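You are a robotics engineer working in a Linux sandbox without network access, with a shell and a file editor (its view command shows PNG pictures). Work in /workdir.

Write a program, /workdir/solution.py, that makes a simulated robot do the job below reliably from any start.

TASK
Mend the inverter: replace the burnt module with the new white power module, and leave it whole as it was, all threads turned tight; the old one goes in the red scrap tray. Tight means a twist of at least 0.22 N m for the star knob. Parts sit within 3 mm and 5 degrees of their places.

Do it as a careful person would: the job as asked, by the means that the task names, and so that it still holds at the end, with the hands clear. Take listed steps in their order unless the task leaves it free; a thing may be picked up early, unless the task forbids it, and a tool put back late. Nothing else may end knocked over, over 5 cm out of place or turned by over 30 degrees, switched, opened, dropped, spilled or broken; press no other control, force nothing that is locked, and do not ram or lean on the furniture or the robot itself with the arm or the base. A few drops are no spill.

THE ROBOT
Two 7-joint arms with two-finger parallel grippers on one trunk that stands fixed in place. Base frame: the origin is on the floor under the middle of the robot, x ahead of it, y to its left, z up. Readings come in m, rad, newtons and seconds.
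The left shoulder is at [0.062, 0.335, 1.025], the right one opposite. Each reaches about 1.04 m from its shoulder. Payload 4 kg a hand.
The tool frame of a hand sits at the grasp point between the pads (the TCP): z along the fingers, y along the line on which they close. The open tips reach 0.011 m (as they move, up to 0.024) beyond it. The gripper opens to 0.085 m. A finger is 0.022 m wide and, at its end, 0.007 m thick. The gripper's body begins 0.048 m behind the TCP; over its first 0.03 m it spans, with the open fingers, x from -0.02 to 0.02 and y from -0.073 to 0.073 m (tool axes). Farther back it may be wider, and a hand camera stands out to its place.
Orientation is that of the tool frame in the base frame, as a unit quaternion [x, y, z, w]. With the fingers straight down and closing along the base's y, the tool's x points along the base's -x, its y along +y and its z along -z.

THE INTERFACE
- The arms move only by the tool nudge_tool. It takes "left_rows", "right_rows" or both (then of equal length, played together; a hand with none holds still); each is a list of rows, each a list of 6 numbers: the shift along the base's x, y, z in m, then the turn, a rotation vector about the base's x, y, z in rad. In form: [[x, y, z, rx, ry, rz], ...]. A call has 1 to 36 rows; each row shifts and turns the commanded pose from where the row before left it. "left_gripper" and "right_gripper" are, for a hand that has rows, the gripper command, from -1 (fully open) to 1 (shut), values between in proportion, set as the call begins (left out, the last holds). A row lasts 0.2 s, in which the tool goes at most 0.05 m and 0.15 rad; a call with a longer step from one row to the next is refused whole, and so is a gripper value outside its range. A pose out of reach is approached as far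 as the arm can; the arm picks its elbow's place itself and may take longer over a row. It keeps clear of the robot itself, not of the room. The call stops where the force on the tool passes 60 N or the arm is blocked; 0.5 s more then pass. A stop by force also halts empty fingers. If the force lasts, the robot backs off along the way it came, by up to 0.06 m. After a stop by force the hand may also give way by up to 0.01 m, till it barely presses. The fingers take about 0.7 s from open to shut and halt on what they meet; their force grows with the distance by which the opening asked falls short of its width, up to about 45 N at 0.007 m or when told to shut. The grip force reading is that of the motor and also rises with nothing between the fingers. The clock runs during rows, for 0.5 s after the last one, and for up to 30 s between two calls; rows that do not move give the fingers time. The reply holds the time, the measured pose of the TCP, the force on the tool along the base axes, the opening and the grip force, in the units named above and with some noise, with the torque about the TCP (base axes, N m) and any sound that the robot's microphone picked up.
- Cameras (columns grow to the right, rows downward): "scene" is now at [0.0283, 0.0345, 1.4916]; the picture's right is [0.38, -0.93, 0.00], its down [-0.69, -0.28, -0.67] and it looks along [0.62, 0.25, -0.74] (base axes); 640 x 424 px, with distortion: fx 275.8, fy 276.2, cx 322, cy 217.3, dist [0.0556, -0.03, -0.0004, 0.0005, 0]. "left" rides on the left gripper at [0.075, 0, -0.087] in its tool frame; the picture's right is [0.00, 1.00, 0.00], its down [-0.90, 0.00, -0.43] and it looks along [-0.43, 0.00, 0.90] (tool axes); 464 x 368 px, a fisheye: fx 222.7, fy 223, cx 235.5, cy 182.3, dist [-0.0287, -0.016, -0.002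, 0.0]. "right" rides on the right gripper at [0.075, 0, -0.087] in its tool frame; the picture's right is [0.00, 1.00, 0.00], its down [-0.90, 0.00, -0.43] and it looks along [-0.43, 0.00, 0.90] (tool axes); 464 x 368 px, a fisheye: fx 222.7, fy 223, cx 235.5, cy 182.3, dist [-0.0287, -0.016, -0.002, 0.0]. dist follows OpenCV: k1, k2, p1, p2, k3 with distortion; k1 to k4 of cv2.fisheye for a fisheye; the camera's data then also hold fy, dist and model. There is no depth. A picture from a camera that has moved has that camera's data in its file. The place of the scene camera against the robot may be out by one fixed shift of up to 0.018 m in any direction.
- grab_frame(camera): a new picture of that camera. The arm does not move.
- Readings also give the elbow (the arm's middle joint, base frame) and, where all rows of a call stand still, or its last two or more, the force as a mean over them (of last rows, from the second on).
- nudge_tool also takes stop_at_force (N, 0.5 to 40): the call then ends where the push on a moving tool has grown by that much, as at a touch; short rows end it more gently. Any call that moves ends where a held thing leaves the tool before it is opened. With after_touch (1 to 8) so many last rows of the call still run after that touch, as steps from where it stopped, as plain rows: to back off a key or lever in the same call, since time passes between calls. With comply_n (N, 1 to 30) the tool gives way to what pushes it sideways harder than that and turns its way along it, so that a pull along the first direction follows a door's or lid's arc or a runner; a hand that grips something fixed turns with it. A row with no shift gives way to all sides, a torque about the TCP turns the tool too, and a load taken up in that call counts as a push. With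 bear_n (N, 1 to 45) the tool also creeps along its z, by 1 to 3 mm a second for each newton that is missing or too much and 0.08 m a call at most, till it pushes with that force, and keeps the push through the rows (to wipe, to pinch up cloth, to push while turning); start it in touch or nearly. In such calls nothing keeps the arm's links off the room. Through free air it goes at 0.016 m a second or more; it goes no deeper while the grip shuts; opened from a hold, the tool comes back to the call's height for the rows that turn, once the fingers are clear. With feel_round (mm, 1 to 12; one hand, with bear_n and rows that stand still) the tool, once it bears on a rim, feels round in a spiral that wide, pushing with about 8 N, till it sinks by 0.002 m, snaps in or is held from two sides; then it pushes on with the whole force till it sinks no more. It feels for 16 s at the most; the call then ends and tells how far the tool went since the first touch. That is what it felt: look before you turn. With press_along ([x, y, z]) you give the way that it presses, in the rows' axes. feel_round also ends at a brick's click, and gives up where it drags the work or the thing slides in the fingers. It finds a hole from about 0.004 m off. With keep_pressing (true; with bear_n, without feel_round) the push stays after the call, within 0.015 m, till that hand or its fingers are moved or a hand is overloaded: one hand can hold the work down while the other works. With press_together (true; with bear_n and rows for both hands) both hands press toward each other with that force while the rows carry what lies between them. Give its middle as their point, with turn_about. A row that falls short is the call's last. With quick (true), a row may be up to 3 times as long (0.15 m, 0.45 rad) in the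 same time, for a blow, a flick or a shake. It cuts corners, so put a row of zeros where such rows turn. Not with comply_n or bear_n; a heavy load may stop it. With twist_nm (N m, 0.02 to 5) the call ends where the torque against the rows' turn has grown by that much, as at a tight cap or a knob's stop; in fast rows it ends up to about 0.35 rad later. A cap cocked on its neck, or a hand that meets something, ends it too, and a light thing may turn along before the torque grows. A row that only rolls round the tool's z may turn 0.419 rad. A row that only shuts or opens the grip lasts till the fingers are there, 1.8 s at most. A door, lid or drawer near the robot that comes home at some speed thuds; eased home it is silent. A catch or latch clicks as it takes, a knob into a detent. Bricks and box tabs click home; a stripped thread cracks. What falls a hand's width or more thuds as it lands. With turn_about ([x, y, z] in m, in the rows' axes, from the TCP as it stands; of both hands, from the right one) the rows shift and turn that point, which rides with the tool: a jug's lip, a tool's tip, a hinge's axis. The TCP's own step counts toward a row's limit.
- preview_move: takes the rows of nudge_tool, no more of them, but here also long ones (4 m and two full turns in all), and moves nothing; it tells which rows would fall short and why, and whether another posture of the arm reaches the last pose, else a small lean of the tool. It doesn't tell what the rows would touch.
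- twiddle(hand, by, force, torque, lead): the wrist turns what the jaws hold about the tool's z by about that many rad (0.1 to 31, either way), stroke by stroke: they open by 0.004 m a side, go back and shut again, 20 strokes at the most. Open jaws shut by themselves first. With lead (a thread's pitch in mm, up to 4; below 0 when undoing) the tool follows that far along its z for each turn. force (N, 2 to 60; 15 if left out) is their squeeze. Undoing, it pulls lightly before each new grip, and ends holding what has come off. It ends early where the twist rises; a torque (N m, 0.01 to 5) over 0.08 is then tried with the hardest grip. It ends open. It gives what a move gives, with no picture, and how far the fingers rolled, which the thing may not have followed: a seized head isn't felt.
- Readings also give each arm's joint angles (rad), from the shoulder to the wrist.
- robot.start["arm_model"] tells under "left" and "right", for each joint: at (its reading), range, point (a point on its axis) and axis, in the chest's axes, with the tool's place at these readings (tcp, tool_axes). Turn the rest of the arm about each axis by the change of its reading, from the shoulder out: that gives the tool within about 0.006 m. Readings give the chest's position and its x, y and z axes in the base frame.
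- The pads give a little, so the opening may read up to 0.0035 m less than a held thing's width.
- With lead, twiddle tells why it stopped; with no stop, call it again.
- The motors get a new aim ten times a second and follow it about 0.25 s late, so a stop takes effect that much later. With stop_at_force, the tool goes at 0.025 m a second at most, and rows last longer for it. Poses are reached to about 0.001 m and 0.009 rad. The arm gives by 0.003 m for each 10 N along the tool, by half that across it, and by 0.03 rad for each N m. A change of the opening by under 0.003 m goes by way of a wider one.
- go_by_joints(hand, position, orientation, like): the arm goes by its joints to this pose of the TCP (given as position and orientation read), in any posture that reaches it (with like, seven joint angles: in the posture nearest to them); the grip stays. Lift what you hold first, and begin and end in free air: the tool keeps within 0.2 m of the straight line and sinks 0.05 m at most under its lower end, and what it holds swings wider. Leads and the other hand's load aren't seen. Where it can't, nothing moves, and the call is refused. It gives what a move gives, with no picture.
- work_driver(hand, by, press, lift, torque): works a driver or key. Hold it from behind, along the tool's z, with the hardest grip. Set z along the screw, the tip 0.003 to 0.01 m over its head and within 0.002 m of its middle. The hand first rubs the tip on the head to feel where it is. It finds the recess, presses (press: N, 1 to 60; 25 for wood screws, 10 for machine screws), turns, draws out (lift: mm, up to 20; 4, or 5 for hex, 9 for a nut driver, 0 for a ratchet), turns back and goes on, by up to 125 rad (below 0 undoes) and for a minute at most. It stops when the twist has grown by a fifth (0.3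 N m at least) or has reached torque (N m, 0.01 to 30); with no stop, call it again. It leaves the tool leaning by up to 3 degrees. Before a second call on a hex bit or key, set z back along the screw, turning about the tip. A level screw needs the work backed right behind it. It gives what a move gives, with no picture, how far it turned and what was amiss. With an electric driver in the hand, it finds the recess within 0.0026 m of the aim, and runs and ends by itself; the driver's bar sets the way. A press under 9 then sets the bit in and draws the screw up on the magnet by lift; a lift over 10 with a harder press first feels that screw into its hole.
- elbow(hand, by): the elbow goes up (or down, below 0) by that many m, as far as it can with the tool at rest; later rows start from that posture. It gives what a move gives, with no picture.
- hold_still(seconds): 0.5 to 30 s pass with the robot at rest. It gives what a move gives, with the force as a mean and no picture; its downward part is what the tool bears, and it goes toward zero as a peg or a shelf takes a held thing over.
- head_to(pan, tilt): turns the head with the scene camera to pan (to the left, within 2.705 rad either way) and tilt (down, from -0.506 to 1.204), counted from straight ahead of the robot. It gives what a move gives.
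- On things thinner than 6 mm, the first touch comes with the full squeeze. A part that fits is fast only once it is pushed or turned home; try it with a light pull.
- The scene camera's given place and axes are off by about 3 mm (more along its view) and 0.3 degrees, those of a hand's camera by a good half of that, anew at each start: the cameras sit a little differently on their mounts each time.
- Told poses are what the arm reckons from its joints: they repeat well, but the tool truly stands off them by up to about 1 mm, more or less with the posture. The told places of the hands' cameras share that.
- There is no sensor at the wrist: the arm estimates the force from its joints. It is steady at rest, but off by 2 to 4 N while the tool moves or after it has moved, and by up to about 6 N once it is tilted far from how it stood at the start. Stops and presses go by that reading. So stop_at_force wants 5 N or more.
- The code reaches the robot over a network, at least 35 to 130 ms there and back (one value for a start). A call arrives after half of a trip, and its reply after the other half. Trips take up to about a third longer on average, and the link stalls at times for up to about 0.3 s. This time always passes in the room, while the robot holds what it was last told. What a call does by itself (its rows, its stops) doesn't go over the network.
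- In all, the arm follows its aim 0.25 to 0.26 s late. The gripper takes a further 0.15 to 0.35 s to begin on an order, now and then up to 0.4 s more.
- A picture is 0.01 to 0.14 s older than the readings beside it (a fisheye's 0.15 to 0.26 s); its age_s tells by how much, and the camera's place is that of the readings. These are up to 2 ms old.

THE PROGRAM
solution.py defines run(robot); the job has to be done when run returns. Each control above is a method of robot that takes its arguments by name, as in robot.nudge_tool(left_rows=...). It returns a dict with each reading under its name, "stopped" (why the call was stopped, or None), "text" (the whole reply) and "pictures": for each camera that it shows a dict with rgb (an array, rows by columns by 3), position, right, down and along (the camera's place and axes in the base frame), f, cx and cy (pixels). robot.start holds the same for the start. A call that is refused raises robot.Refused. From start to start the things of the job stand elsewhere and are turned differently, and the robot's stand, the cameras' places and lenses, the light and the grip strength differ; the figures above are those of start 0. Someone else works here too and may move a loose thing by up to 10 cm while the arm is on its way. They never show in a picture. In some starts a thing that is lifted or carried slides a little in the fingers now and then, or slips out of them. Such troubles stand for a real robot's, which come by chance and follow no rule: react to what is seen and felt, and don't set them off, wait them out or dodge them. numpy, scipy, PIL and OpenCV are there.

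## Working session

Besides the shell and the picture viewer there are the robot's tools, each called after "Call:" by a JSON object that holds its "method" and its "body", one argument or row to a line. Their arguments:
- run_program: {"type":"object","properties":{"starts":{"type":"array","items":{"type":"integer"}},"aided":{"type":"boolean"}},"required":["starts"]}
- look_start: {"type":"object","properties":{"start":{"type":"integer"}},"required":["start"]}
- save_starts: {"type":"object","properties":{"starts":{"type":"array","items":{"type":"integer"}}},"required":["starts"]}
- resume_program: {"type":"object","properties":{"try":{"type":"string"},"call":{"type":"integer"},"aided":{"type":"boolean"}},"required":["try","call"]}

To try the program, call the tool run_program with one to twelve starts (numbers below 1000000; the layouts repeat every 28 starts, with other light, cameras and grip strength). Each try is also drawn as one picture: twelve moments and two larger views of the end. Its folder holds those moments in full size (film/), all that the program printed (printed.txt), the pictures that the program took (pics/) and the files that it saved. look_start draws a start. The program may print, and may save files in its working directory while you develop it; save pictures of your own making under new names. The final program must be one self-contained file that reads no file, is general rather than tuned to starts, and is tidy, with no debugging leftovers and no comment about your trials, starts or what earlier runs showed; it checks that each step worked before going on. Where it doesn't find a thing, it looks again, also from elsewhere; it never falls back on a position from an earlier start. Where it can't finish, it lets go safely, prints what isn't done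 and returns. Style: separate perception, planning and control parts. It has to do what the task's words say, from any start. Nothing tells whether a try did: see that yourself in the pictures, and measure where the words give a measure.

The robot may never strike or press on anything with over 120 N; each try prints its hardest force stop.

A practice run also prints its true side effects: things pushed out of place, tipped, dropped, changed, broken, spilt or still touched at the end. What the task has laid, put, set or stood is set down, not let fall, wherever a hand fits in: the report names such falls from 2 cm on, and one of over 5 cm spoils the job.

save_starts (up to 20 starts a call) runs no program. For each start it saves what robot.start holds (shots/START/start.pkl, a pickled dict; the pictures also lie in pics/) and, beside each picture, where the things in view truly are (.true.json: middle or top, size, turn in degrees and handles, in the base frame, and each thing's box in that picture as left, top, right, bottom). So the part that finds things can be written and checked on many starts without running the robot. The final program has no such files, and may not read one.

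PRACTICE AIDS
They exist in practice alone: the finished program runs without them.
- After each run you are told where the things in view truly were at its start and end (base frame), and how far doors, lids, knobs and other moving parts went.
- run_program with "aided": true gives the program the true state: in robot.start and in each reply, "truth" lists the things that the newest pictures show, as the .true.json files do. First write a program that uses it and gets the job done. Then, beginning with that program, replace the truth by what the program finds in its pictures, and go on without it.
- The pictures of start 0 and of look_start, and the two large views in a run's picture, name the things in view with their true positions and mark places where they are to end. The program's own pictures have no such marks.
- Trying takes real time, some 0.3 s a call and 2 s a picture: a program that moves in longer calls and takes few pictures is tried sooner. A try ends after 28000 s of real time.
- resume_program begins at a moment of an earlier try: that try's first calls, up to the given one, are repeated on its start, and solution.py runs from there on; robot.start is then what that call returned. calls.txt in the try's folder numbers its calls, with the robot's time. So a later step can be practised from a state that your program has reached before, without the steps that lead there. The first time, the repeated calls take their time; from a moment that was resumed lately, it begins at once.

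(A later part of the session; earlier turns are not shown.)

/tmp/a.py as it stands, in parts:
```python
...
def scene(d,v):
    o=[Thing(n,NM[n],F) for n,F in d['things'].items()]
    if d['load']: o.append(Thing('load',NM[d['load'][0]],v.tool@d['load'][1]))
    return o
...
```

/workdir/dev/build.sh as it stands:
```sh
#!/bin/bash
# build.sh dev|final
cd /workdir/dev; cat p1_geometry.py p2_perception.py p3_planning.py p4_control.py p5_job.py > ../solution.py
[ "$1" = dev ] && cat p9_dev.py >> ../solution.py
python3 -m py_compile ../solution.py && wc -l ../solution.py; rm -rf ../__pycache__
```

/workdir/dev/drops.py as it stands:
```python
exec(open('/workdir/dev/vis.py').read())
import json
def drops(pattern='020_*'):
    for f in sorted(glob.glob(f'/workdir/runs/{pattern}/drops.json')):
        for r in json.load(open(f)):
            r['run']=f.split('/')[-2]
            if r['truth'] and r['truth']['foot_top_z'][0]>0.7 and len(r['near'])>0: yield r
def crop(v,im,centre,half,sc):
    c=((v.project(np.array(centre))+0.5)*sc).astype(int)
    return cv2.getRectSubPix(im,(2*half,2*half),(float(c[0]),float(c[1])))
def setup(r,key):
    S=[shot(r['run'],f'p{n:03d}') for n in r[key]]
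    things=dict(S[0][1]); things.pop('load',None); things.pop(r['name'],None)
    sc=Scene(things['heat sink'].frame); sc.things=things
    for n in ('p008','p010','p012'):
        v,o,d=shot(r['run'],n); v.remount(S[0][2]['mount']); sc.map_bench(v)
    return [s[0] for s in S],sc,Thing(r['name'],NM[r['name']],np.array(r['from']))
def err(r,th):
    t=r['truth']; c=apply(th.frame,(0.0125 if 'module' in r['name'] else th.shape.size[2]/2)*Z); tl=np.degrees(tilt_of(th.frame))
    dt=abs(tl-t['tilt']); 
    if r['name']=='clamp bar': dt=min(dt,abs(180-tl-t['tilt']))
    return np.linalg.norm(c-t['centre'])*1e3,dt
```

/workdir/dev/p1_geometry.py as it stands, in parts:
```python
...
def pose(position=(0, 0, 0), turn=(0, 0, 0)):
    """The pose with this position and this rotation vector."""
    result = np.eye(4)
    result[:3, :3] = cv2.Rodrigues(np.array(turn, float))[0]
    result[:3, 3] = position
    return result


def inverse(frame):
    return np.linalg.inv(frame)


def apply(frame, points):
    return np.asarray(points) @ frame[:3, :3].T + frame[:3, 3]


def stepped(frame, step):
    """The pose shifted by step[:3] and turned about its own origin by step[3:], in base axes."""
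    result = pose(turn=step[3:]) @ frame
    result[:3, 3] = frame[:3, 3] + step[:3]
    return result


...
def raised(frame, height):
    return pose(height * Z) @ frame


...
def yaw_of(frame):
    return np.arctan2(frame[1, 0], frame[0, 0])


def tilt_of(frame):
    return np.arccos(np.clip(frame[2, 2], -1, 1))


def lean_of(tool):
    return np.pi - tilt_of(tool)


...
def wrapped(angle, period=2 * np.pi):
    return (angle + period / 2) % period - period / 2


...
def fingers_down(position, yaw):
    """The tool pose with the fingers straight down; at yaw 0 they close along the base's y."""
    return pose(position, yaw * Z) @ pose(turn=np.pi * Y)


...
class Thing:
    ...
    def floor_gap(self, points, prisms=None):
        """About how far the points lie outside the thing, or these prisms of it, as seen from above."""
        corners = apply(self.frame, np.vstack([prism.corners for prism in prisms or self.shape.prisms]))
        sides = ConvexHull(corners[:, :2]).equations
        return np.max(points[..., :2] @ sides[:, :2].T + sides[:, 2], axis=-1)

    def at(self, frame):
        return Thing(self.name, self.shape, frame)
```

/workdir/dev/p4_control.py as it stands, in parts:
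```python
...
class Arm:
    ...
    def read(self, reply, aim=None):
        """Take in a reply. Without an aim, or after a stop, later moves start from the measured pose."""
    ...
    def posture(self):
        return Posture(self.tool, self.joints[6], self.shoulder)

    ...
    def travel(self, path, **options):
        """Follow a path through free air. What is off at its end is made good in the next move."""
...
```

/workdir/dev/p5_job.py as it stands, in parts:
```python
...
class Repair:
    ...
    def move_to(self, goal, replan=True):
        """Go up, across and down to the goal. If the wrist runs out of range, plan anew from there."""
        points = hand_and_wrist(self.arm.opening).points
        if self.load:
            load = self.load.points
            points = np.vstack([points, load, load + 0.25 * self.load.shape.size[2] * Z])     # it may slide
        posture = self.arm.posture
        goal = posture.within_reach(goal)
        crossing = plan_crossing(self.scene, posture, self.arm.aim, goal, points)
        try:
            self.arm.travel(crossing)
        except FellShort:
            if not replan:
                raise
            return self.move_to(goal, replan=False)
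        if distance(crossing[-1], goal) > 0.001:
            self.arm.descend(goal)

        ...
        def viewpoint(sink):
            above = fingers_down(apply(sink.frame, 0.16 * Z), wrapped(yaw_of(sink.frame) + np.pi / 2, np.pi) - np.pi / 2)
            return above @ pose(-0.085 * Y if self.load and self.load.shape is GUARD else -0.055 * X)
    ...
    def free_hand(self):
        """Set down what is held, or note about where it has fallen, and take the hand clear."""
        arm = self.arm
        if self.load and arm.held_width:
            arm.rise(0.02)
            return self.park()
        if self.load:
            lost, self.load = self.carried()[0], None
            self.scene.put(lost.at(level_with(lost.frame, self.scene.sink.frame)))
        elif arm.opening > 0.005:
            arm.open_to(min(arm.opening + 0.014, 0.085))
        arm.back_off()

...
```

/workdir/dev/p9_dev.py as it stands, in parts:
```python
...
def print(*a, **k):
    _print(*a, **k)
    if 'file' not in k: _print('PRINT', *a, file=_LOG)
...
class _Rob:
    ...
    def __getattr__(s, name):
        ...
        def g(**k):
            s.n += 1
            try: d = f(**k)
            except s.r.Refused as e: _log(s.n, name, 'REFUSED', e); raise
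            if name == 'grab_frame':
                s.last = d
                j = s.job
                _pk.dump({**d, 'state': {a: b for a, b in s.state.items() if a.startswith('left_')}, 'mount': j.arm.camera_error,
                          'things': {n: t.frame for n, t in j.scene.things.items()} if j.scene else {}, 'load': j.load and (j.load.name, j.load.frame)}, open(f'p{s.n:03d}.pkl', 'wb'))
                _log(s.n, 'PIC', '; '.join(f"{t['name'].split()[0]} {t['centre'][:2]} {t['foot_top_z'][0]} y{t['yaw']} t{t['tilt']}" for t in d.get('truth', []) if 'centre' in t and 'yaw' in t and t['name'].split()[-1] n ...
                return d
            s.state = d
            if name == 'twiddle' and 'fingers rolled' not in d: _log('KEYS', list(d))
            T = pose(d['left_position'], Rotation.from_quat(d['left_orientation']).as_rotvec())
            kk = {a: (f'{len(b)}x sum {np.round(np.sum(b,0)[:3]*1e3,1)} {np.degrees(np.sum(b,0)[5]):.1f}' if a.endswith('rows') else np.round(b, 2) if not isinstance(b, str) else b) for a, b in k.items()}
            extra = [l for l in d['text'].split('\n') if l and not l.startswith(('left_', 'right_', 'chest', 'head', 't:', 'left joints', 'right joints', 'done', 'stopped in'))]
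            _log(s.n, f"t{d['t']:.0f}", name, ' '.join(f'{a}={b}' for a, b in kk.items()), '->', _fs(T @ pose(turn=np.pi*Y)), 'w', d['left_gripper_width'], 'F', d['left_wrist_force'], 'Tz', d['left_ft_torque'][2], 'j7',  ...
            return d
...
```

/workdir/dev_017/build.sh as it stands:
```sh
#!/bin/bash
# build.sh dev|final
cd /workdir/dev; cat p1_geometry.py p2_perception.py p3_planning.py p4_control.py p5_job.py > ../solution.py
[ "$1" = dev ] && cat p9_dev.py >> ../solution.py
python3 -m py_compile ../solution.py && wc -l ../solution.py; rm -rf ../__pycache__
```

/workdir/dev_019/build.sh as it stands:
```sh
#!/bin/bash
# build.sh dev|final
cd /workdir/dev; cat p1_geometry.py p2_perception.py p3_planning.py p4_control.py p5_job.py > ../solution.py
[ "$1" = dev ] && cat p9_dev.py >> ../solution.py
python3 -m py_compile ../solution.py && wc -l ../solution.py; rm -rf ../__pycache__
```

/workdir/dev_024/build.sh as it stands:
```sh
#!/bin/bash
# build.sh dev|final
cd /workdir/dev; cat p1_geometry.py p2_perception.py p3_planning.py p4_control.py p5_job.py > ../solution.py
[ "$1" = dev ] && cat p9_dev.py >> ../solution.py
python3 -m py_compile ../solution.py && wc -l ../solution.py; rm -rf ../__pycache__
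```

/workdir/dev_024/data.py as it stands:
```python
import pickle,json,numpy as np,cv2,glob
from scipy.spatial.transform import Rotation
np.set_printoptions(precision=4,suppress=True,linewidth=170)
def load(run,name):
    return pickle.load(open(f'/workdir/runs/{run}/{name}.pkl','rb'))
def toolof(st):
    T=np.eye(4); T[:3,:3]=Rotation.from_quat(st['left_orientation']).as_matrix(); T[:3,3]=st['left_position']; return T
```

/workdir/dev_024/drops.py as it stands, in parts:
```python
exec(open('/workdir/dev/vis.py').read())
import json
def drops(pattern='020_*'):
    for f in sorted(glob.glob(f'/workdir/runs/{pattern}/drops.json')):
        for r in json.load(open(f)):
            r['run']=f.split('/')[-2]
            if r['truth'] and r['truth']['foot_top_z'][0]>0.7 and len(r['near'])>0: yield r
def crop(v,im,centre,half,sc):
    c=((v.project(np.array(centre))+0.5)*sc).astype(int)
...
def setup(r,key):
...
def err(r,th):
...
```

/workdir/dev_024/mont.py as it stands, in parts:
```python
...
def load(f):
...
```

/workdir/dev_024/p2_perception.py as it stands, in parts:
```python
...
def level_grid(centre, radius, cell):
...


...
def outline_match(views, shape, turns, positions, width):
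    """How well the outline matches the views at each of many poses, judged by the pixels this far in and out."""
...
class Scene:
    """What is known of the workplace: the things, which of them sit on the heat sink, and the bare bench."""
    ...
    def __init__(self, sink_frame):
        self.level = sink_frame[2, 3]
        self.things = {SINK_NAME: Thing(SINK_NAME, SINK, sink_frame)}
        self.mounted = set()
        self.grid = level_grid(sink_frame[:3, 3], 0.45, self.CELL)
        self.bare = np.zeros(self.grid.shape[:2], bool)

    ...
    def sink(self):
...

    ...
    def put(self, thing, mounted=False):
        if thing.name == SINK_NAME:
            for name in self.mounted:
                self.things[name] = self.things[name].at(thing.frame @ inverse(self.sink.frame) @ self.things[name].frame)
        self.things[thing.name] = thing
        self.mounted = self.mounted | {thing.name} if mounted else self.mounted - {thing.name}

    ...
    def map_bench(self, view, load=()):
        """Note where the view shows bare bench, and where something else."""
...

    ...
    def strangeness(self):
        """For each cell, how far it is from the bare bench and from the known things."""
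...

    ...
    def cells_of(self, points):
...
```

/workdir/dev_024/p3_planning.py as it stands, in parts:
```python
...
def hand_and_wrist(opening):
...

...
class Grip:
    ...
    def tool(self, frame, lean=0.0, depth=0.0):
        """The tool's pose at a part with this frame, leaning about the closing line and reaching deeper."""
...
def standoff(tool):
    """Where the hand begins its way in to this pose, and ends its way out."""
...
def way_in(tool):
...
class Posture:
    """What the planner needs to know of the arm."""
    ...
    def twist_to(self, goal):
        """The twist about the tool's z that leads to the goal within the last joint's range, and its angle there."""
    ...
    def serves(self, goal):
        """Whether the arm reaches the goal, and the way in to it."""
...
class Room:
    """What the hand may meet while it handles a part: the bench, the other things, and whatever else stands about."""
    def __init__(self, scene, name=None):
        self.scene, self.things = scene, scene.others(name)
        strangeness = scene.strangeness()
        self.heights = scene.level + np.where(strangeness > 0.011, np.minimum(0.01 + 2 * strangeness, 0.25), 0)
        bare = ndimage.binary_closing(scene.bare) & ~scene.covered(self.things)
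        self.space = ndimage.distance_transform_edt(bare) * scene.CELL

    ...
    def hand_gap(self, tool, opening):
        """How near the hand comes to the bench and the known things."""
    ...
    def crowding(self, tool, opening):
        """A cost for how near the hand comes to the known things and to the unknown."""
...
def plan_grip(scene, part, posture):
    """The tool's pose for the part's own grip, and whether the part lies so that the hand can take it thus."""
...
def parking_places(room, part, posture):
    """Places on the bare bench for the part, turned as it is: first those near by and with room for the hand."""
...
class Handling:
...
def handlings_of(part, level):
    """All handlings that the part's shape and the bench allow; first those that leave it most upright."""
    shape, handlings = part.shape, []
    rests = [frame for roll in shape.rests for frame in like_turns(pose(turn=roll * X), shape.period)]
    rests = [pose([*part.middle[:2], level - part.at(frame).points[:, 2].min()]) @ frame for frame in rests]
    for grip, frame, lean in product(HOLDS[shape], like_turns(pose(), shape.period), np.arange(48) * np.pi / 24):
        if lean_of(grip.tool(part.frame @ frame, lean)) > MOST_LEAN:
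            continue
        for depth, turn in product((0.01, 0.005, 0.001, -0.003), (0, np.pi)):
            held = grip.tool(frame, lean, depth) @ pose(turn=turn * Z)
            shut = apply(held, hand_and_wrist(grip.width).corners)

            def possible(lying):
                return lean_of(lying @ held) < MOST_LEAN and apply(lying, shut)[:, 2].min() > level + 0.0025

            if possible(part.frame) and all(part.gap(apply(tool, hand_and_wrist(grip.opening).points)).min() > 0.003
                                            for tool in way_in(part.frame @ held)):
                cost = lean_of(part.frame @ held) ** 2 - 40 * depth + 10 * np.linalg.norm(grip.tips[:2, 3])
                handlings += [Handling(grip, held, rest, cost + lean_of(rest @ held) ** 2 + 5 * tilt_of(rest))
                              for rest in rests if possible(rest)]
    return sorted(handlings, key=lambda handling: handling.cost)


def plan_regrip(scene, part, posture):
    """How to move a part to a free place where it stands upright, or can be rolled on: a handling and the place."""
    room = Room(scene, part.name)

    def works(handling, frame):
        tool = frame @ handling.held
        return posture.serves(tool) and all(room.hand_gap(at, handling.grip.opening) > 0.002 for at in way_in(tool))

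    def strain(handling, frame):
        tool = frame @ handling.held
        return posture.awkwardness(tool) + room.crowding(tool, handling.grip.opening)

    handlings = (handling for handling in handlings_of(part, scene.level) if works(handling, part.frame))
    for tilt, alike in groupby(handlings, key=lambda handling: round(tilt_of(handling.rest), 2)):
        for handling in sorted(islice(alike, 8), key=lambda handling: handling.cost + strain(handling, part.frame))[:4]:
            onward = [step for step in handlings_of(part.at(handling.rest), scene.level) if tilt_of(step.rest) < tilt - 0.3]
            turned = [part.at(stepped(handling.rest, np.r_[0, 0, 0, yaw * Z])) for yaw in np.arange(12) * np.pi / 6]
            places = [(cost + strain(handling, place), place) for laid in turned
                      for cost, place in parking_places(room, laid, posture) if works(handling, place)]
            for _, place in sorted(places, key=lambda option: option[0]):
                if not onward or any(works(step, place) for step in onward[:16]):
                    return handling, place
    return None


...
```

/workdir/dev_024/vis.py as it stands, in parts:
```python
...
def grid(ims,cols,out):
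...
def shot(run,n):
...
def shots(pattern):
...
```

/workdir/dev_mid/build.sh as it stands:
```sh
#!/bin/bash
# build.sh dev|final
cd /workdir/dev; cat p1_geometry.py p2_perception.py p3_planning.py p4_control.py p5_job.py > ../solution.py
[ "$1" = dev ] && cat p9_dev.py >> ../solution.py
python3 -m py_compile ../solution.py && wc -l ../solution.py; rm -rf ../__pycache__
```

View /workdir/runs/027_start53/film.png

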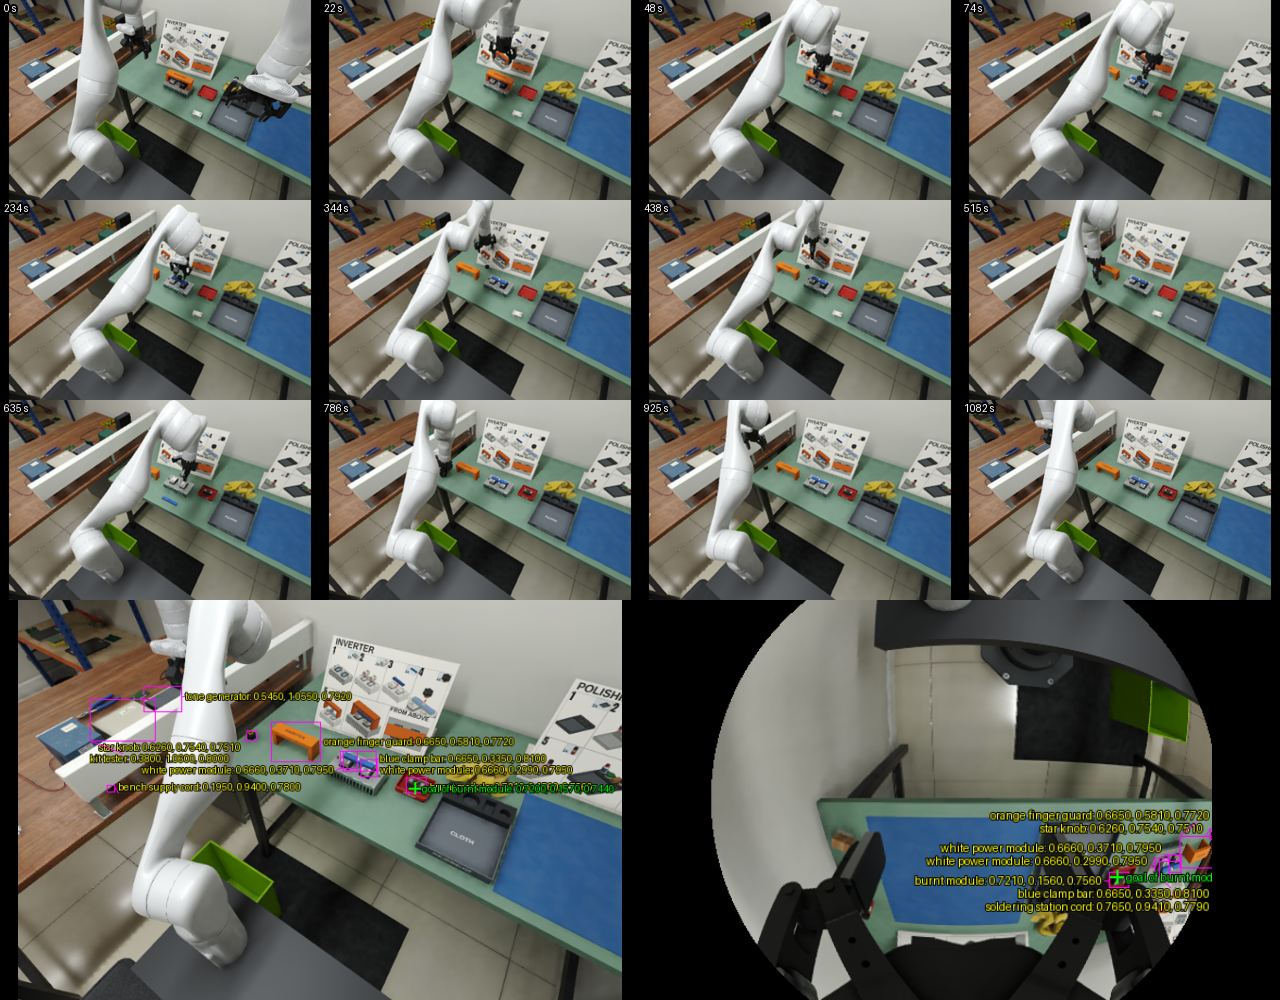

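```bash
cd /workdir && cat /tmp/t4.py; ls -la /tmp/fallen.pkl; cat dev/vis.py | head -60
```

```text
exec(open('/workdir/dev/drops.py').read())
import time
from multiprocessing import Pool
L=pickle.load(open('/tmp/fallen.pkl','rb'))
s0=pickle.load(open('/workdir/shots/0/start.pkl','rb')); SHO=np.array(s0['arm_model']['left']['point'][1])+s0['chest position']
def one(a):
    r,th,bare,po=a
    sc=Scene(th['heat sink']); sc.things={n:Thing(n,NM[n],F) for n,F in th.items()}; sc.bare=bare
    P=Posture(po[0],po[1],SHO); out=f"{r['run'][-2:]} {r['name'][:5]} {np.round(sc.things[r['name']].middle*1e3)} t{np.degrees(tilt_of(th[r['name']])):.0f}"
    for k in range(5):
        part=sc.things[r['name']]; t0=time.time()
        if plan_grip(sc,part,P)[1]: return out+' READY'
        p=plan_regrip(sc,part,P)
        if p is None:
            p=plan_drag(sc,part,P)
            if p is None: return out+' NONE'
            out+=f' |drag {np.round(p[1][:2]*1e3)} l{np.degrees(lean_of(p[0])):.0f}'; sc.bare|=part.floor_gap(sc.grid)<0.01; sc.put(part.at(pose(p[1])@part.frame)); continue
        h,place=p; g=h.grip; tool=part.frame@h.held; rel=place@h.held
        out+=f" |w{g.width*1e3:.0f} l{np.degrees(lean_of(tool)):.0f}>{np.degrees(lean_of(rel)):.0f} z{(apply(tool,tip_reach(g.width)*Z)[2]-sc.level)*1e3:.0f} t{np.degrees(tilt_of(place)):.0f} {np.round(place[:2,3]*1e3)} {time.time()-t0:.0f}s"
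        sc.bare|=part.floor_gap(sc.grid)<0.01
        sc.put(part.at(place if not(part.shape is BAR and tilt_of(place)<1) else pose([*place[:2,3],sc.level],yaw_of(place)*Z))); P=Posture(rel,P.twist_to(rel)[1],SHO)
    return out
if __name__=='__main__':
    with Pool(2) as p:
        for l in p.imap(one,L):
            if '|' in l or 'NONE' in l: print(l)
-rw-r--r-- 1 agent agent 1426124 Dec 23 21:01 /tmp/fallen.pkl
import sys; sys.path.insert(0,'/workdir/dev')
from data import *
import os
for f in ('p1_geometry','p2_perception','p3_planning'):
    if os.path.exists(f'/workdir/dev/{f}.py'): exec(open(f'/workdir/dev/{f}.py').read())
_tones={}
def tone_of(run):
    if run not in _tones:
        _tones[run]=None
        if os.path.exists(f'/workdir/runs/{run}/p012.pkl'):
            d=load(run,'p012'); v=View(list(d['pictures'].values())[0],toolof(d['state']),0.085)
            if 'heat sink' in d['things']: _tones[run]=bench_tone_around(v,Thing('s',SINK,d['things']['heat sink']))
    return _tones[run]
def mkview(run,name,mount=np.zeros(6),w=None):
    d=load(run,name); p=list(d['pictures'].values())[0]
    if p['model']!='fisheye': return View(p),d
    if d.get('state'): T=toolof(d['state']); w=d['state']['left_gripper_width']
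    else:
        C=np.eye(4); C[:3,:3]=np.array([p['right'],p['down'],p['along']]).T; C[:3,3]=p['position']
        s=pickle.load(open('/workdir/shots/%s/start.pkl'%run.split('start')[1],'rb')); q=s['pictures']['left']
        C0=np.eye(4); C0[:3,:3]=np.array([q['right'],q['down'],q['along']]).T; C0[:3,3]=q['position']
        T=C@inverse(C0)@toolof(s); w=w or 0.085
    return View(p,T,w,tone_of(run)).remount(mount),d
def draw(view,things=(),others=(),sc=2,hand=False,base=None):
    im=view.rgb if base is None else base
    im=cv2.resize((255*(im/255.)**0.75).astype(np.uint8)[:,:,::-1].copy(),None,fx=sc,fy=sc,interpolation=cv2.INTER_CUBIC)
    P=lambda q:tuple(int(round(((x+0.5)*sc-0.5)*16)) for x in q)
    if hand:
        for pr in view.hand.shape.prisms:
            for q in view.project(apply(view.hand.frame,pr.edge_points)): cv2.circle(im,P(q),12,(255,255,0),-1,cv2.LINE_AA,4)
    for t in things:
        o=outline_of(view,t,[x for x in others if x is not t])
        if not len(o.points): continue
        e=find_edges(view,o,2)
        for q,x in zip(o.pixels,e): cv2.circle(im,P(q),16,(0,0,255) if np.isnan(x) else (0,255,0) if abs(x)<1.2 else (0,255,255),-1,cv2.LINE_AA,4)
    return im
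def grid(ims,cols,out):
    h=max(i.shape[0] for i in ims); w=max(i.shape[1] for i in ims)
    M=np.zeros((h*((len(ims)+cols-1)//cols),w*cols,3),np.uint8)
    for k,i in enumerate(ims): M[h*(k//cols):h*(k//cols)+i.shape[0],w*(k%cols):w*(k%cols)+i.shape[1]]=i
    cv2.imwrite(out,M)
SH={'guard':GUARD,'heat sink':SINK,'bar':BAR,'knob':KNOB,'white':WHITE_MODULE,'burnt':BURNT_MODULE,'tray':TRAY}
def truths(d):
    out=[]
    for t in d['truth']:
        for k,s in SH.items():
            if k in t['name'] and 'centre' in t:
                yaw=np.radians(t['yaw'])+(np.pi/2 if k in('white','burnt') else 0)
                n=k if not(k=='white' and t['centre'][2]>0.78 and abs(t['centre'][0]-.665)<.003 and abs((t['centre'][1]*1000+.5)//1%50-21)<2) else 'good'
                out.append(Thing(n,s,pose([*t['centre'][:2],t['foot_top_z'][0]],yaw*Z)))
    return out
NM={'new module':WHITE_MODULE,'burnt module':BURNT_MODULE,'guard':GUARD,'knob':KNOB,'clamp bar':BAR,'heat sink':SINK,'scrap tray':TRAY,'sound module':WHITE_MODULE,'module 0':WHITE_MODULE,'module 1':WHITE_MODULE}
def shot(run,n):
    d=load(run,n); v,d=mkview(run,n,d['mount'])
    o={k:Thing(k,NM[k],F) for k,F in d['things'].items()}
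    if d['load']: o['load']=Thing(d['load'][0],NM[d['load'][0]],v.tool@d['load'][1])
    return v,o,d
def shots(pattern):
    for f in sorted(glob.glob(f'/workdir/runs/{pattern}/p[0-9]*.pkl')):
        yield f.split('/')[-2],os.path.basename(f)[:-4]
```

```bash
cd /workdir && export OMP_NUM_THREADS=1 && cat > /tmp/t7.py <<'EOF'
exec(open('/workdir/dev/vis.py').read())
s0=pickle.load(open('/workdir/shots/0/start.pkl','rb')); SHO=np.array(s0['arm_model']['left']['point'][1])+s0['chest position']
def replay(run, upto):
    sc=None
    for r,n in shots(run):
        if int(n[1:])>upto: break
        d=load(r,n)
        if 'heat sink' not in d['things'] or int(n[1:])<7: continue
        v,o,d=shot(r,n)
        if sc is None: sc=Scene(d['things']['heat sink'])
        sc.things={k:t for k,t in o.items() if k!='load'}; sc.level=d['things']['heat sink'][2,3]
        sc.map_bench(v,[o['load']] if 'load' in o else [])
    return sc,Posture(v.tool,d['state']['left_joint angles'][6],SHO)
if __name__=='__main__':
    sc,P=replay('027_start53',343)
    pickle.dump((sc.bare,{k:t.frame for k,t in sc.things.items()},P.tool,P.wrist,sc.grid),open('/tmp/s53.pkl','wb'))
    part=sc.things['knob']=sc.things['knob'].at(pose((0.6251,0.7541,0.7629),np.radians(-132.7)*Z)@pose(turn=np.pi*Y)); room=Room(sc,'knob')
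    h,pl=plan_regrip(sc,part,P); tool=part.frame@h.held
    print(np.degrees(lean_of(tool)),tool[:3,2],room.crowding(tool,0.05),room.crowding(standoff(tool),0.05))
    im=np.dstack([sc.bare*120,sc.bare*200,np.clip((room.heights-sc.level)*1000,0,255)]).astype(np.uint8)
    for q in zip(*sc.cells_of(apply(tool,hand_and_wrist(.05).points))): im[q]=255
    cv2.imwrite('/tmp/a.png',cv2.resize(im[::-1,::-1],None,fx=3,fy=3,interpolation=cv2.INTER_NEAREST))
    print(sc.grid[0,0],sc.grid[-1,-1])
EOF
python3 /tmp/t7.py
```

```text
37.50000000000001 [ 0.4474 -0.4128 -0.7934] 0.0 0.0
[ 0.2146 -0.1131  0.739 ] [1.1146 0.7869 0.739 ]
```

View /tmp/a.png

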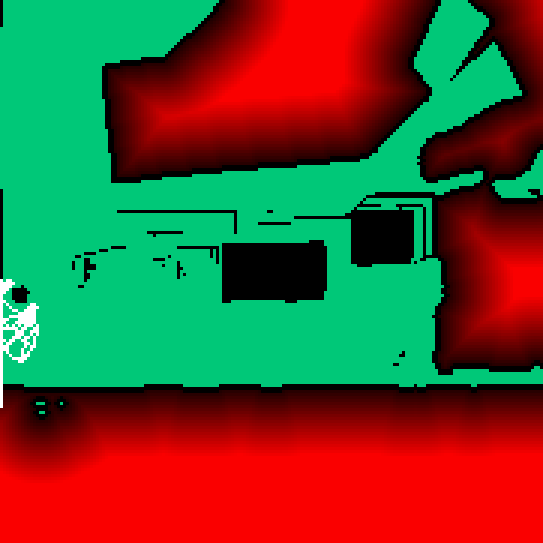

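```bash
cd /workdir && export OMP_NUM_THREADS=1 && python3 - <<'EOF'
def sub(path, old, new):
    s = open(path).read()
    assert s.count(old) == 1, (path, s.count(old), old)
    open(path, 'w').write(s.replace(old, new))
P, Q, J = 'dev/p2_perception.py', 'dev/p3_planning.py', 'dev/p5_job.py'
sub(P, 'level_grid(sink_frame[:3, 3], 0.45, self.CELL)', 'level_grid(sink_frame[:3, 3], 0.55, self.CELL)')
sub(Q, '''        strangeness = scene.strangeness()
''', '''        strangeness = np.pad(scene.strangeness()[1:-1, 1:-1], 1, constant_values=1.0)      # beyond the map: unknown
''')
sub(Q, '(0.01, 0.005, 0.001, -0.003)', '(0.01, 0.005, 0.002, -0.001)')
sub(Q, 'min() > level + 0.0025', 'min() > level + 0.0015')
sub(Q, '''        return posture.serves(tool) and all(room.hand_gap(at, handling.grip.opening) > 0.002 for at in way_in(tool))
''', '''        return (posture.serves(tool) and room.crowding(tool, handling.grip.opening) < 0.15
                and all(room.hand_gap(at, handling.grip.opening) > 0.002 for at in way_in(tool)))
''')
sub(J, '''            self.arm.travel(crossing)
''', '''            self.arm.travel(crossing, **({"stop_at_force": 20} if lean_of(goal) > 0.3 else {}))
''')
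sub(J, '''        elif arm.opening > 0.005:
''', '''        if arm.opening > 0.005:
''')
s = open('/tmp/t4.py').read().replace('sc.bare=bare', 'sc.bare=np.pad(bare,20)')
open('/tmp/t4.py', 'w').write(s)
EOF
python3 /tmp/t7.py; time python3 /tmp/t4.py
```

```text
29.999999999999993 [ 0.1099  0.4878 -0.866 ] 0.0 0.0
[ 0.1146 -0.2131  0.739 ] [1.2146 0.8869 0.739 ]
28 burnt [683. 155. 756.] t90 |w22 l0>0 z7 t90 [684. 510.] 4s |w50 l45>45 z15 t0 [664. 629.] 2s READY
30 burnt [717.  91. 755.] t0 |w28 l0>0 z11 t0 [589. 103.] 3s READY
33 burnt [687. 295. 762.] t144 |w28 l4>37 z23 t180 [591. 255.] 3s |w50 l45>45 z10 t90 [581. 234.] 4s |w50 l45>45 z13 t0 [581. 245.] 2s READY
35 burnt [757. 255. 754.] t180 |w28 l0>0 z5 t180 [711. 500.] 4s |w50 l45>45 z10 t90 [631. 670.] 3s |w50 l37>53 z15 t0 [626. 680.] 2s READY
38 burnt [748. 172. 758.] t90 |drag [-80.   0.] l0 |w22 l0>0 z8 t90 [581. 167.] 4s |w50 l45>45 z15 t0 [581. 156.] 2s READY
39 burnt [687. 217. 754.] t90 |w50 l37>52 z15 t0 [685. 569.] 2s READY
32 clamp [584. 343. 745.] t0 |drag [-28.  28.] l0 READY
34 clamp [655. 455. 744.] t0 |w20 l0>0 z3 t0 [655. 529.] 3s READY
38 clamp [709. 528. 751.] t90 |w10 l0>36 z12 t54 [684. 569.] 2s READY
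39 clamp [578. 257. 744.] t0 |w20 l8>8 z3 t0 [545. 179.] 2s READY
31 guard [629. 274. 816.] t0 |w46 l0>0 z95 t0 [541. 305.] 3s READY
32 guard [682. 514. 763.] t90 |w15 l0>0 z13 t90 [640. 612.] 3s |w16 l30>60 z22 t0 [640. 644.] 2s READY
33 guard [588. 530. 770.] t86 |w16 l26>60 z24 t0 [631. 670.] 2s READY
35 guard [566. 347. 763.] t90 |w16 l37>53 z32 t0 [621. 700.] 2s READY
36 guard [618. 430. 794.] t16 |w46 l9>8 z69 t0 [680. 518.] 3s READY
37 guard [495. 455. 772.] t180 |w16 l45>45 z38 t90 [566. 736.] 2s |w16 l30>60 z22 t0 [619. 705.] 2s READY
38 guard [642. 409. 802.] t43 |w16 l25>60 z70 t0 [631. 636.] 2s READY
39 guard [584. 450. 763.] t90 |w16 l37>52 z30 t0 [620. 554.] 2s READY
28 knob [733. 383. 753.] t54 |drag [ 0. 80.] l0 |w34 l24>30 z8 t0 [689. 500.] 7s READY
30 knob [809. 404. 754.] t54 |w32 l27>37 z15 t0 [719. 458.] 7s READY
32 knob [674. 479. 754.] t54 |drag [-80.   0.] l0 |w34 l9>45 z12 t0 [555. 480.] 7s READY
34 knob [805. 406. 751.] t54 |w34 l24>30 z10 t0 [710. 504.] 7s READY
36 knob [611. 426. 752.] t180 |w32 l0>0 z3 t180 [670. 459.] 5s |w32 l0>0 z2 t180 [670. 459.] 7s |w32 l0>0 z2 t180 [670. 459.] 7s |w32 l0>0 z2 t180 [670. 459.] 7s |w32 l0>0 z2 t180 [670. 459.] 7s
37 knob [641. 583. 753.] t54 |w34 l24>30 z8 t0 [639. 610.] 7s READY
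38 knob [797. 555. 751.] t180 |w34 l30>60 z8 t90 [550. 141.] 5s |w34 l45>45 z12 t0 [556. 145.] 6s READY
39 knob [716. 471. 752.] t180 |w34 l38>52 z9 t90 [550. 192.] 4s |w34 l45>45 z12 t0 [550. 203.] 6s READY
31 new m [694. 304. 831.] t122 |w22 l50>60 z89 t90 [615. 620.] 3s |w50 l45>45 z14 t0 [606. 615.] 2s READY
33 new m [579. 339. 750.] t0 |w28 l0>0 z6 t0 [586. 250.] 2s READY
35 new m [574. 326. 754.] t90 |drag [-74.  31.] l29 |drag [-40.   0.] l0 |w22 l0>0 z4 t90 [575. 170.] 3s |w50 l45>45 z14 t0 [566. 165.] 2s READY
real	1m37.188s
user	3m4.385s
sys	0m0.618s
```

```bash
cd /workdir && export OMP_NUM_THREADS=1 && cat > /tmp/t8.py <<'EOF'
__name__='x'
exec(open('/tmp/t4.py').read())
r,th,bare,po=[a for a in L if a[0]['run'][-2:]=='36' and a[0]['name']=='knob'][0]
sc=Scene(th['heat sink']); sc.things={n:Thing(n,NM[n],F) for n,F in th.items()}; sc.bare=np.pad(bare,20)
P=Posture(po[0],po[1],SHO); part=sc.things['knob']
h,place=plan_regrip(sc,part,P); sc.bare|=part.floor_gap(sc.grid)<0.01; part=part.at(place); sc.put(part); rel=place@h.held; P=Posture(rel,P.twist_to(rel)[1],SHO)
print(part.frame[2,3]-sc.level, np.degrees(tilt_of(part.frame)), {k:np.round(t.middle*1e3) for k,t in sc.things.items()})
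room=Room(sc,'knob')
from collections import Counter
C=Counter()
for h in handlings_of(part,sc.level):
    t=part.frame@h.held
    C[(round(np.degrees(tilt_of(h.rest))),h.grip.width,round(np.degrees(lean_of(t))),round(np.degrees(lean_of(h.rest@h.held))),bool(P.serves(t)),bool(room.crowding(t,.05)<.15))]+=1
for k in sorted(C):
    if k[0]<180: print(k,C[k])
EOF
python3 /tmp/t8.py
```

```text
0.02300000000000002 179.99999914622634 {'heat sink': array([665., 284., 761.]), 'clamp bar': array([665., 284., 809.]), 'module 0': array([665., 248., 793.]), 'module 1': array([665., 320., 793.]), 'scrap tray': array([720., 105., 750.]), 'new module': array([536., 190., 750.]), 'guard': array([560., 507., 772.]), 'knob': array([670., 459., 751.])}
(90, 0.034, 30, 60, False, False) 2
(90, 0.034, 30, 60, False, True) 4
(90, 0.034, 30, 60, True, False) 4
(90, 0.034, 30, 60, True, True) 2
```

```bash
cd /workdir && export OMP_NUM_THREADS=1 && cat >> /tmp/t8.py <<'EOF'
for h in handlings_of(part,sc.level):
    t=part.frame@h.held
    if round(np.degrees(tilt_of(h.rest)))==90 and P.serves(t) and room.crowding(t,.05)<.15:
        print('way in', [round(room.hand_gap(at,.05)*1e3,1) for at in way_in(t)], 'rel', [round(room.hand_gap(at,.05)*1e3,1) for at in way_in(h.rest@h.held)], room.crowding(h.rest@h.held,.05))
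        onward=[s for s in handlings_of(part.at(h.rest),sc.level) if tilt_of(s.rest)<1.27]
        C=Counter()
        for yaw in np.arange(12)*np.pi/6:
            for c,pl in parking_places(room,part.at(stepped(h.rest,np.r_[0,0,0,yaw*Z])),P):
                t=pl@h.held
                C[(bool(P.serves(t)),bool(room.crowding(t,.05)<.15),bool(all(room.hand_gap(at,.05)>.002 for at in way_in(t))))]+=1
        print(len(onward),C)
EOF
python3 /tmp/t8.py | tail -4
```

```text
way in [np.float64(4.3), np.float64(18.9), np.float64(25.2), np.float64(29.0)] rel [np.float64(7.9), np.float64(11.3), np.float64(11.5), np.float64(15.5)] 0.0
412 Counter({(False, True, True): 27, (True, False, False): 26, (False, False, False): 23, (False, False, True): 12, (True, True, True): 4, (True, True, False): 2, (True, False, True): 2})
way in [np.float64(4.3), np.float64(18.9), np.float64(25.2), np.float64(29.0)] rel [np.float64(7.9), np.float64(11.3), np.float64(11.5), np.float64(15.5)] 0.0
412 Counter({(False, True, True): 27, (True, False, False): 26, (False, False, False): 23, (False, False, True): 12, (True, True, True): 4, (True, True, False): 2, (True, False, True): 2})
```

```bash
cd /workdir && export OMP_NUM_THREADS=1 && python3 - <<'EOF'
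def sub(path, old, new):
    s = open(path).read()
    assert s.count(old) == 1, (path, s.count(old), old)
    open(path, 'w').write(s.replace(old, new))
sub('dev/p3_planning.py', '''            for _, place in sorted(places, key=lambda option: option[0]):
                if not onward or any(works(step, place) for step in onward[:16]):
                    return handling, place
''', '''            places = [place for _, place in sorted(places, key=lambda option: option[0])]
            for place in places:
                if not onward or any(works(step, place) for step in onward[:16]):
                    return handling, place
            if places and tilt < tilt_of(part.frame) - 0.3:
                return handling, places[0]
''')
EOF
python3 /tmp/t4.py | grep -e knob -e NONE -e 'guard.*t180' | tail -7
grep -h -A3 'FORCED DROP' runs/027_start55/log.txt | tail -4 | cut -c1-200; awk '/== do take_off_knob/,/== do take_off_bar/' runs/027_start55/log.txt | grep -A3 '== park' | tail -2 | cut -c1-140; grep 'left the tool' runs/027_start50/log.txt runs/027_start49/log.txt | cut -c18-230
```

```text
30 knob [809. 404. 754.] t54 |w32 l27>37 z15 t0 [719. 458.] 6s READY
32 knob [674. 479. 754.] t54 |drag [-80.   0.] l0 |w34 l9>45 z12 t0 [555. 480.] 7s READY
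34 knob [805. 406. 751.] t54 |w34 l24>30 z10 t0 [710. 504.] 7s READY
36 knob [611. 426. 752.] t180 |w32 l0>0 z3 t180 [670. 459.] 4s |w34 l30>60 z8 t90 [670. 577.] 3s |w34 l15>21 z6 t54 [670. 591.] 4s |w34 l24>30 z8 t0 [675. 599.] 6s READY
37 knob [641. 583. 753.] t54 |w34 l24>30 z8 t0 [639. 610.] 6s READY
38 knob [797. 555. 751.] t180 |w34 l30>60 z8 t90 [676. 579.] 3s |w34 l15>21 z6 t54 [675. 592.] 3s |w34 l24>30 z8 t0 [671. 600.] 6s READY
39 knob [716. 471. 752.] t180 |w34 l38>52 z9 t90 [550. 192.] 3s |w34 l45>45 z12 t0 [550. 203.] 6s READY
FORCED DROP fit_knob tilted [0.6261, 0.3048, 0.8987]
189 t577 nudge_tool left_rows=15x sum [ 103.6 -201.2  110.4] 33.7 -> [625.6 304.3 922.6] yaw -102.5 tilt 0.1 w 0.0 F [-2.4, 0.6, -0.8] Tz -0.03 j7 -1.251 the held thing left the tool 
PRINT fit knob: it slipped out of the fingers; trying again
== recover
78 t392 nudge_tool left_rows=17x sum [  0.   -0.1 -77.3] -0.0 stop_at_force=15 -> [560.7 431.5 799.3] yaw -63.8 tilt 0.5 w 0.032 F [-1.9, 0.
79 t394 nudge_tool left_rows=11x sum [ -0.4  -0.4 -42.3] -0.0 stop_at_force=7.0 -> [560.5 430.4 768.4] yaw -63.8 tilt 0.2 w 0.032 F [-2.5, 0
log.txt:48 t313 nudge_tool left_rows=10x sum [-105.   144.8    0. ] -60.0 -> [560.8 429.4 878.6] yaw -62.1 tilt 0.1 w 0.0 F [1.3, -2.1, -0.8] Tz 0.02 j7 -1.578 the held thing left the tool 
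log.txt:163 t524 nudge_tool left_rows=12x sum [124.7 -45.7 112.6] -0.2 -> [540.9 275.4 888.2] yaw -89.6 tilt 0.2 w 0.0 F [-1.1, 0.1, -1.1] Tz -0.17 j7 -1.436 stopped in row 7: the held thing left the tool; the com
log.txt:218 t634 nudge_tool left_rows=4x sum [ -0.3  -0.3 -10. ] -0.0 stop_at_force=15 -> [665.2 284.6 880.9] yaw -89.8 tilt 0.3 w 0.0 F [-0.6, 0.9, -0.2] Tz -0.09 j7 -1.4 the held thing left the tool 
log.txt:47 t309 nudge_tool left_rows=5x sum [ 0.  0. 20.] 0.0 stop_at_force=20 -> [666.2 284.6 866.3] yaw -7.5 tilt 0.2 w 0.0325 F [-1.4, 0.0, 1.3] Tz 0.02 j7 -2.74 the held thing left the tool 
log.txt:48 t311 nudge_tool left_rows=8x sum [-0.1  0.  35.1] 0.0 -> [665.9 285.4 878.1] yaw -7.5 tilt 0.1 w 0.0 F [-1.5, 0.9, -0.2] Tz 0.17 j7 -2.745 stopped in row 5: the held thing left the tool; the commanded p
log.txt:189 t573 nudge_tool left_rows=15x sum [ -11.5 -224.9  110.5] 34.1 -> [674.3 398.8 898.8] yaw -115.7 tilt 0.5 w 0.0 F [-0.8, -0.8, -1.3] Tz 0.16 j7 -0.881 the held thing left the tool 
```

```bash
cd /workdir && dev/build.sh final && awk 'length > 120 {print FILENAME": "FNR": "length}' dev/p[1-5]*.py; python3 -m pyflakes solution.py 2>&1 | head; python3 - <<'EOF'
import ast, re, collections
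src = open('/workdir/solution.py').read()
tree = ast.parse(src)
names = set()
for n in ast.walk(tree):
    if isinstance(n, (ast.FunctionDef, ast.ClassDef)): names.add(n.name)
    if isinstance(n, ast.Name) and isinstance(n.ctx, ast.Store): names.add(n.id)
    if isinstance(n, ast.Attribute) and isinstance(n.ctx, ast.Store): names.add(n.attr)
    if isinstance(n, ast.alias): names.add(n.asname or n.name)
c = collections.Counter(re.findall(r'[A-Za-z_]\w*', src))
print([n for n in names if c[n] < 2])
EOF
awk 'length > 120' dev/p[1-5]*.py
```

```text
1757 ../solution.py
dev/p2_perception.py: 317: 121
dev/p2_perception.py: 328: 123
dev/p2_perception.py: 439: 122
dev/p3_planning.py: 215: 124
dev/p3_planning.py: 239: 136
dev/p5_job.py: 184: 121
dev/p5_job.py: 192: 121
python3.13: No module named pyflakes
[]
    """Rough poses, best first, of a part that lies on the bench or the known things: on a face or, if asked, leaning."""
        return outline_match(views, shape, turns, middles - turns @ shape.middle, width) * allowed[scene.cells_of(middles)]
                self.things[name] = self.things[name].at(thing.frame @ inverse(self.sink.frame) @ self.things[name].frame)
            onward = [step for step in handlings_of(part.at(handling.rest), scene.level) if tilt_of(step.rest) < tilt - 0.3]
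    shift = max((apply(pose(turn=yaw * Z), length * X) for length in (0.02, 0.04, 0.08) for yaw in np.arange(16) * np.pi / 8), key=gain)
            above = fingers_down(apply(sink.frame, 0.16 * Z), wrapped(yaw_of(sink.frame) + np.pi / 2, np.pi) - np.pi / 2)
            return Room(scene).viewpoint(raised(plan_grip(scene, part, arm.posture)[0], 0.055), arm.opening, arm.posture)
```

```bash
cd /workdir && python3 - <<'EOF'
def sub(path, old, new):
    s = open(path).read()
    assert s.count(old) == 1, (path, s.count(old), old)
    open(path, 'w').write(s.replace(old, new))
P, Q, J = 'dev/p2_perception.py', 'dev/p3_planning.py', 'dev/p5_job.py'
sub(P, '"""Rough poses, best first, of a part that lies on the bench or the known things: on a face or, if asked, leaning."""',
       '"""Rough poses, best first, of a part that lies on the bench or on other things: on a face, or leaning."""')
sub(P, '''        return outline_match(views, shape, turns, middles - turns @ shape.middle, width) * allowed[scene.cells_of(middles)]
''', '''        match = outline_match(views, shape, turns, middles - turns @ shape.middle, width)
        return match * allowed[scene.cells_of(middles)]
''')
sub(P, '''            for name in self.mounted:
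                self.things[name] = self.things[name].at(thing.frame @ inverse(self.sink.frame) @ self.things[name].frame)
''', '''            move = thing.frame @ inverse(self.sink.frame)
            for name in self.mounted:
                self.things[name] = self.things[name].at(move @ self.things[name].frame)
''')
sub(Q, '''            onward = [step for step in handlings_of(part.at(handling.rest), scene.level) if tilt_of(step.rest) < tilt - 0.3]
''', '''            onward = [step for step in handlings_of(part.at(handling.rest), scene.level)
                      if tilt_of(step.rest) < tilt - 0.3]
''')
sub(Q, '''    shift = max((apply(pose(turn=yaw * Z), length * X) for length in (0.02, 0.04, 0.08) for yaw in np.arange(16) * np.pi / 8), key=gain)
''', '''    shift = max((apply(pose(turn=yaw * Z), length * X)
                 for length in (0.02, 0.04, 0.08) for yaw in np.arange(16) * np.pi / 8), key=gain)
''')
sub(J, '''            above = fingers_down(apply(sink.frame, 0.16 * Z), wrapped(yaw_of(sink.frame) + np.pi / 2, np.pi) - np.pi / 2)
''', '''            yaw = wrapped(yaw_of(sink.frame) + np.pi / 2, np.pi) - np.pi / 2
            above = fingers_down(apply(sink.frame, 0.16 * Z), yaw)
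''')
sub(J, '''            return Room(scene).viewpoint(raised(plan_grip(scene, part, arm.posture)[0], 0.055), arm.opening, arm.posture)
''', '''            tool, _ = plan_grip(scene, part, arm.posture)
            return Room(scene).viewpoint(raised(tool, 0.055), arm.opening, arm.posture)
''')
EOF
dev/build.sh dev
```

```text
1842 ../solution.py
```

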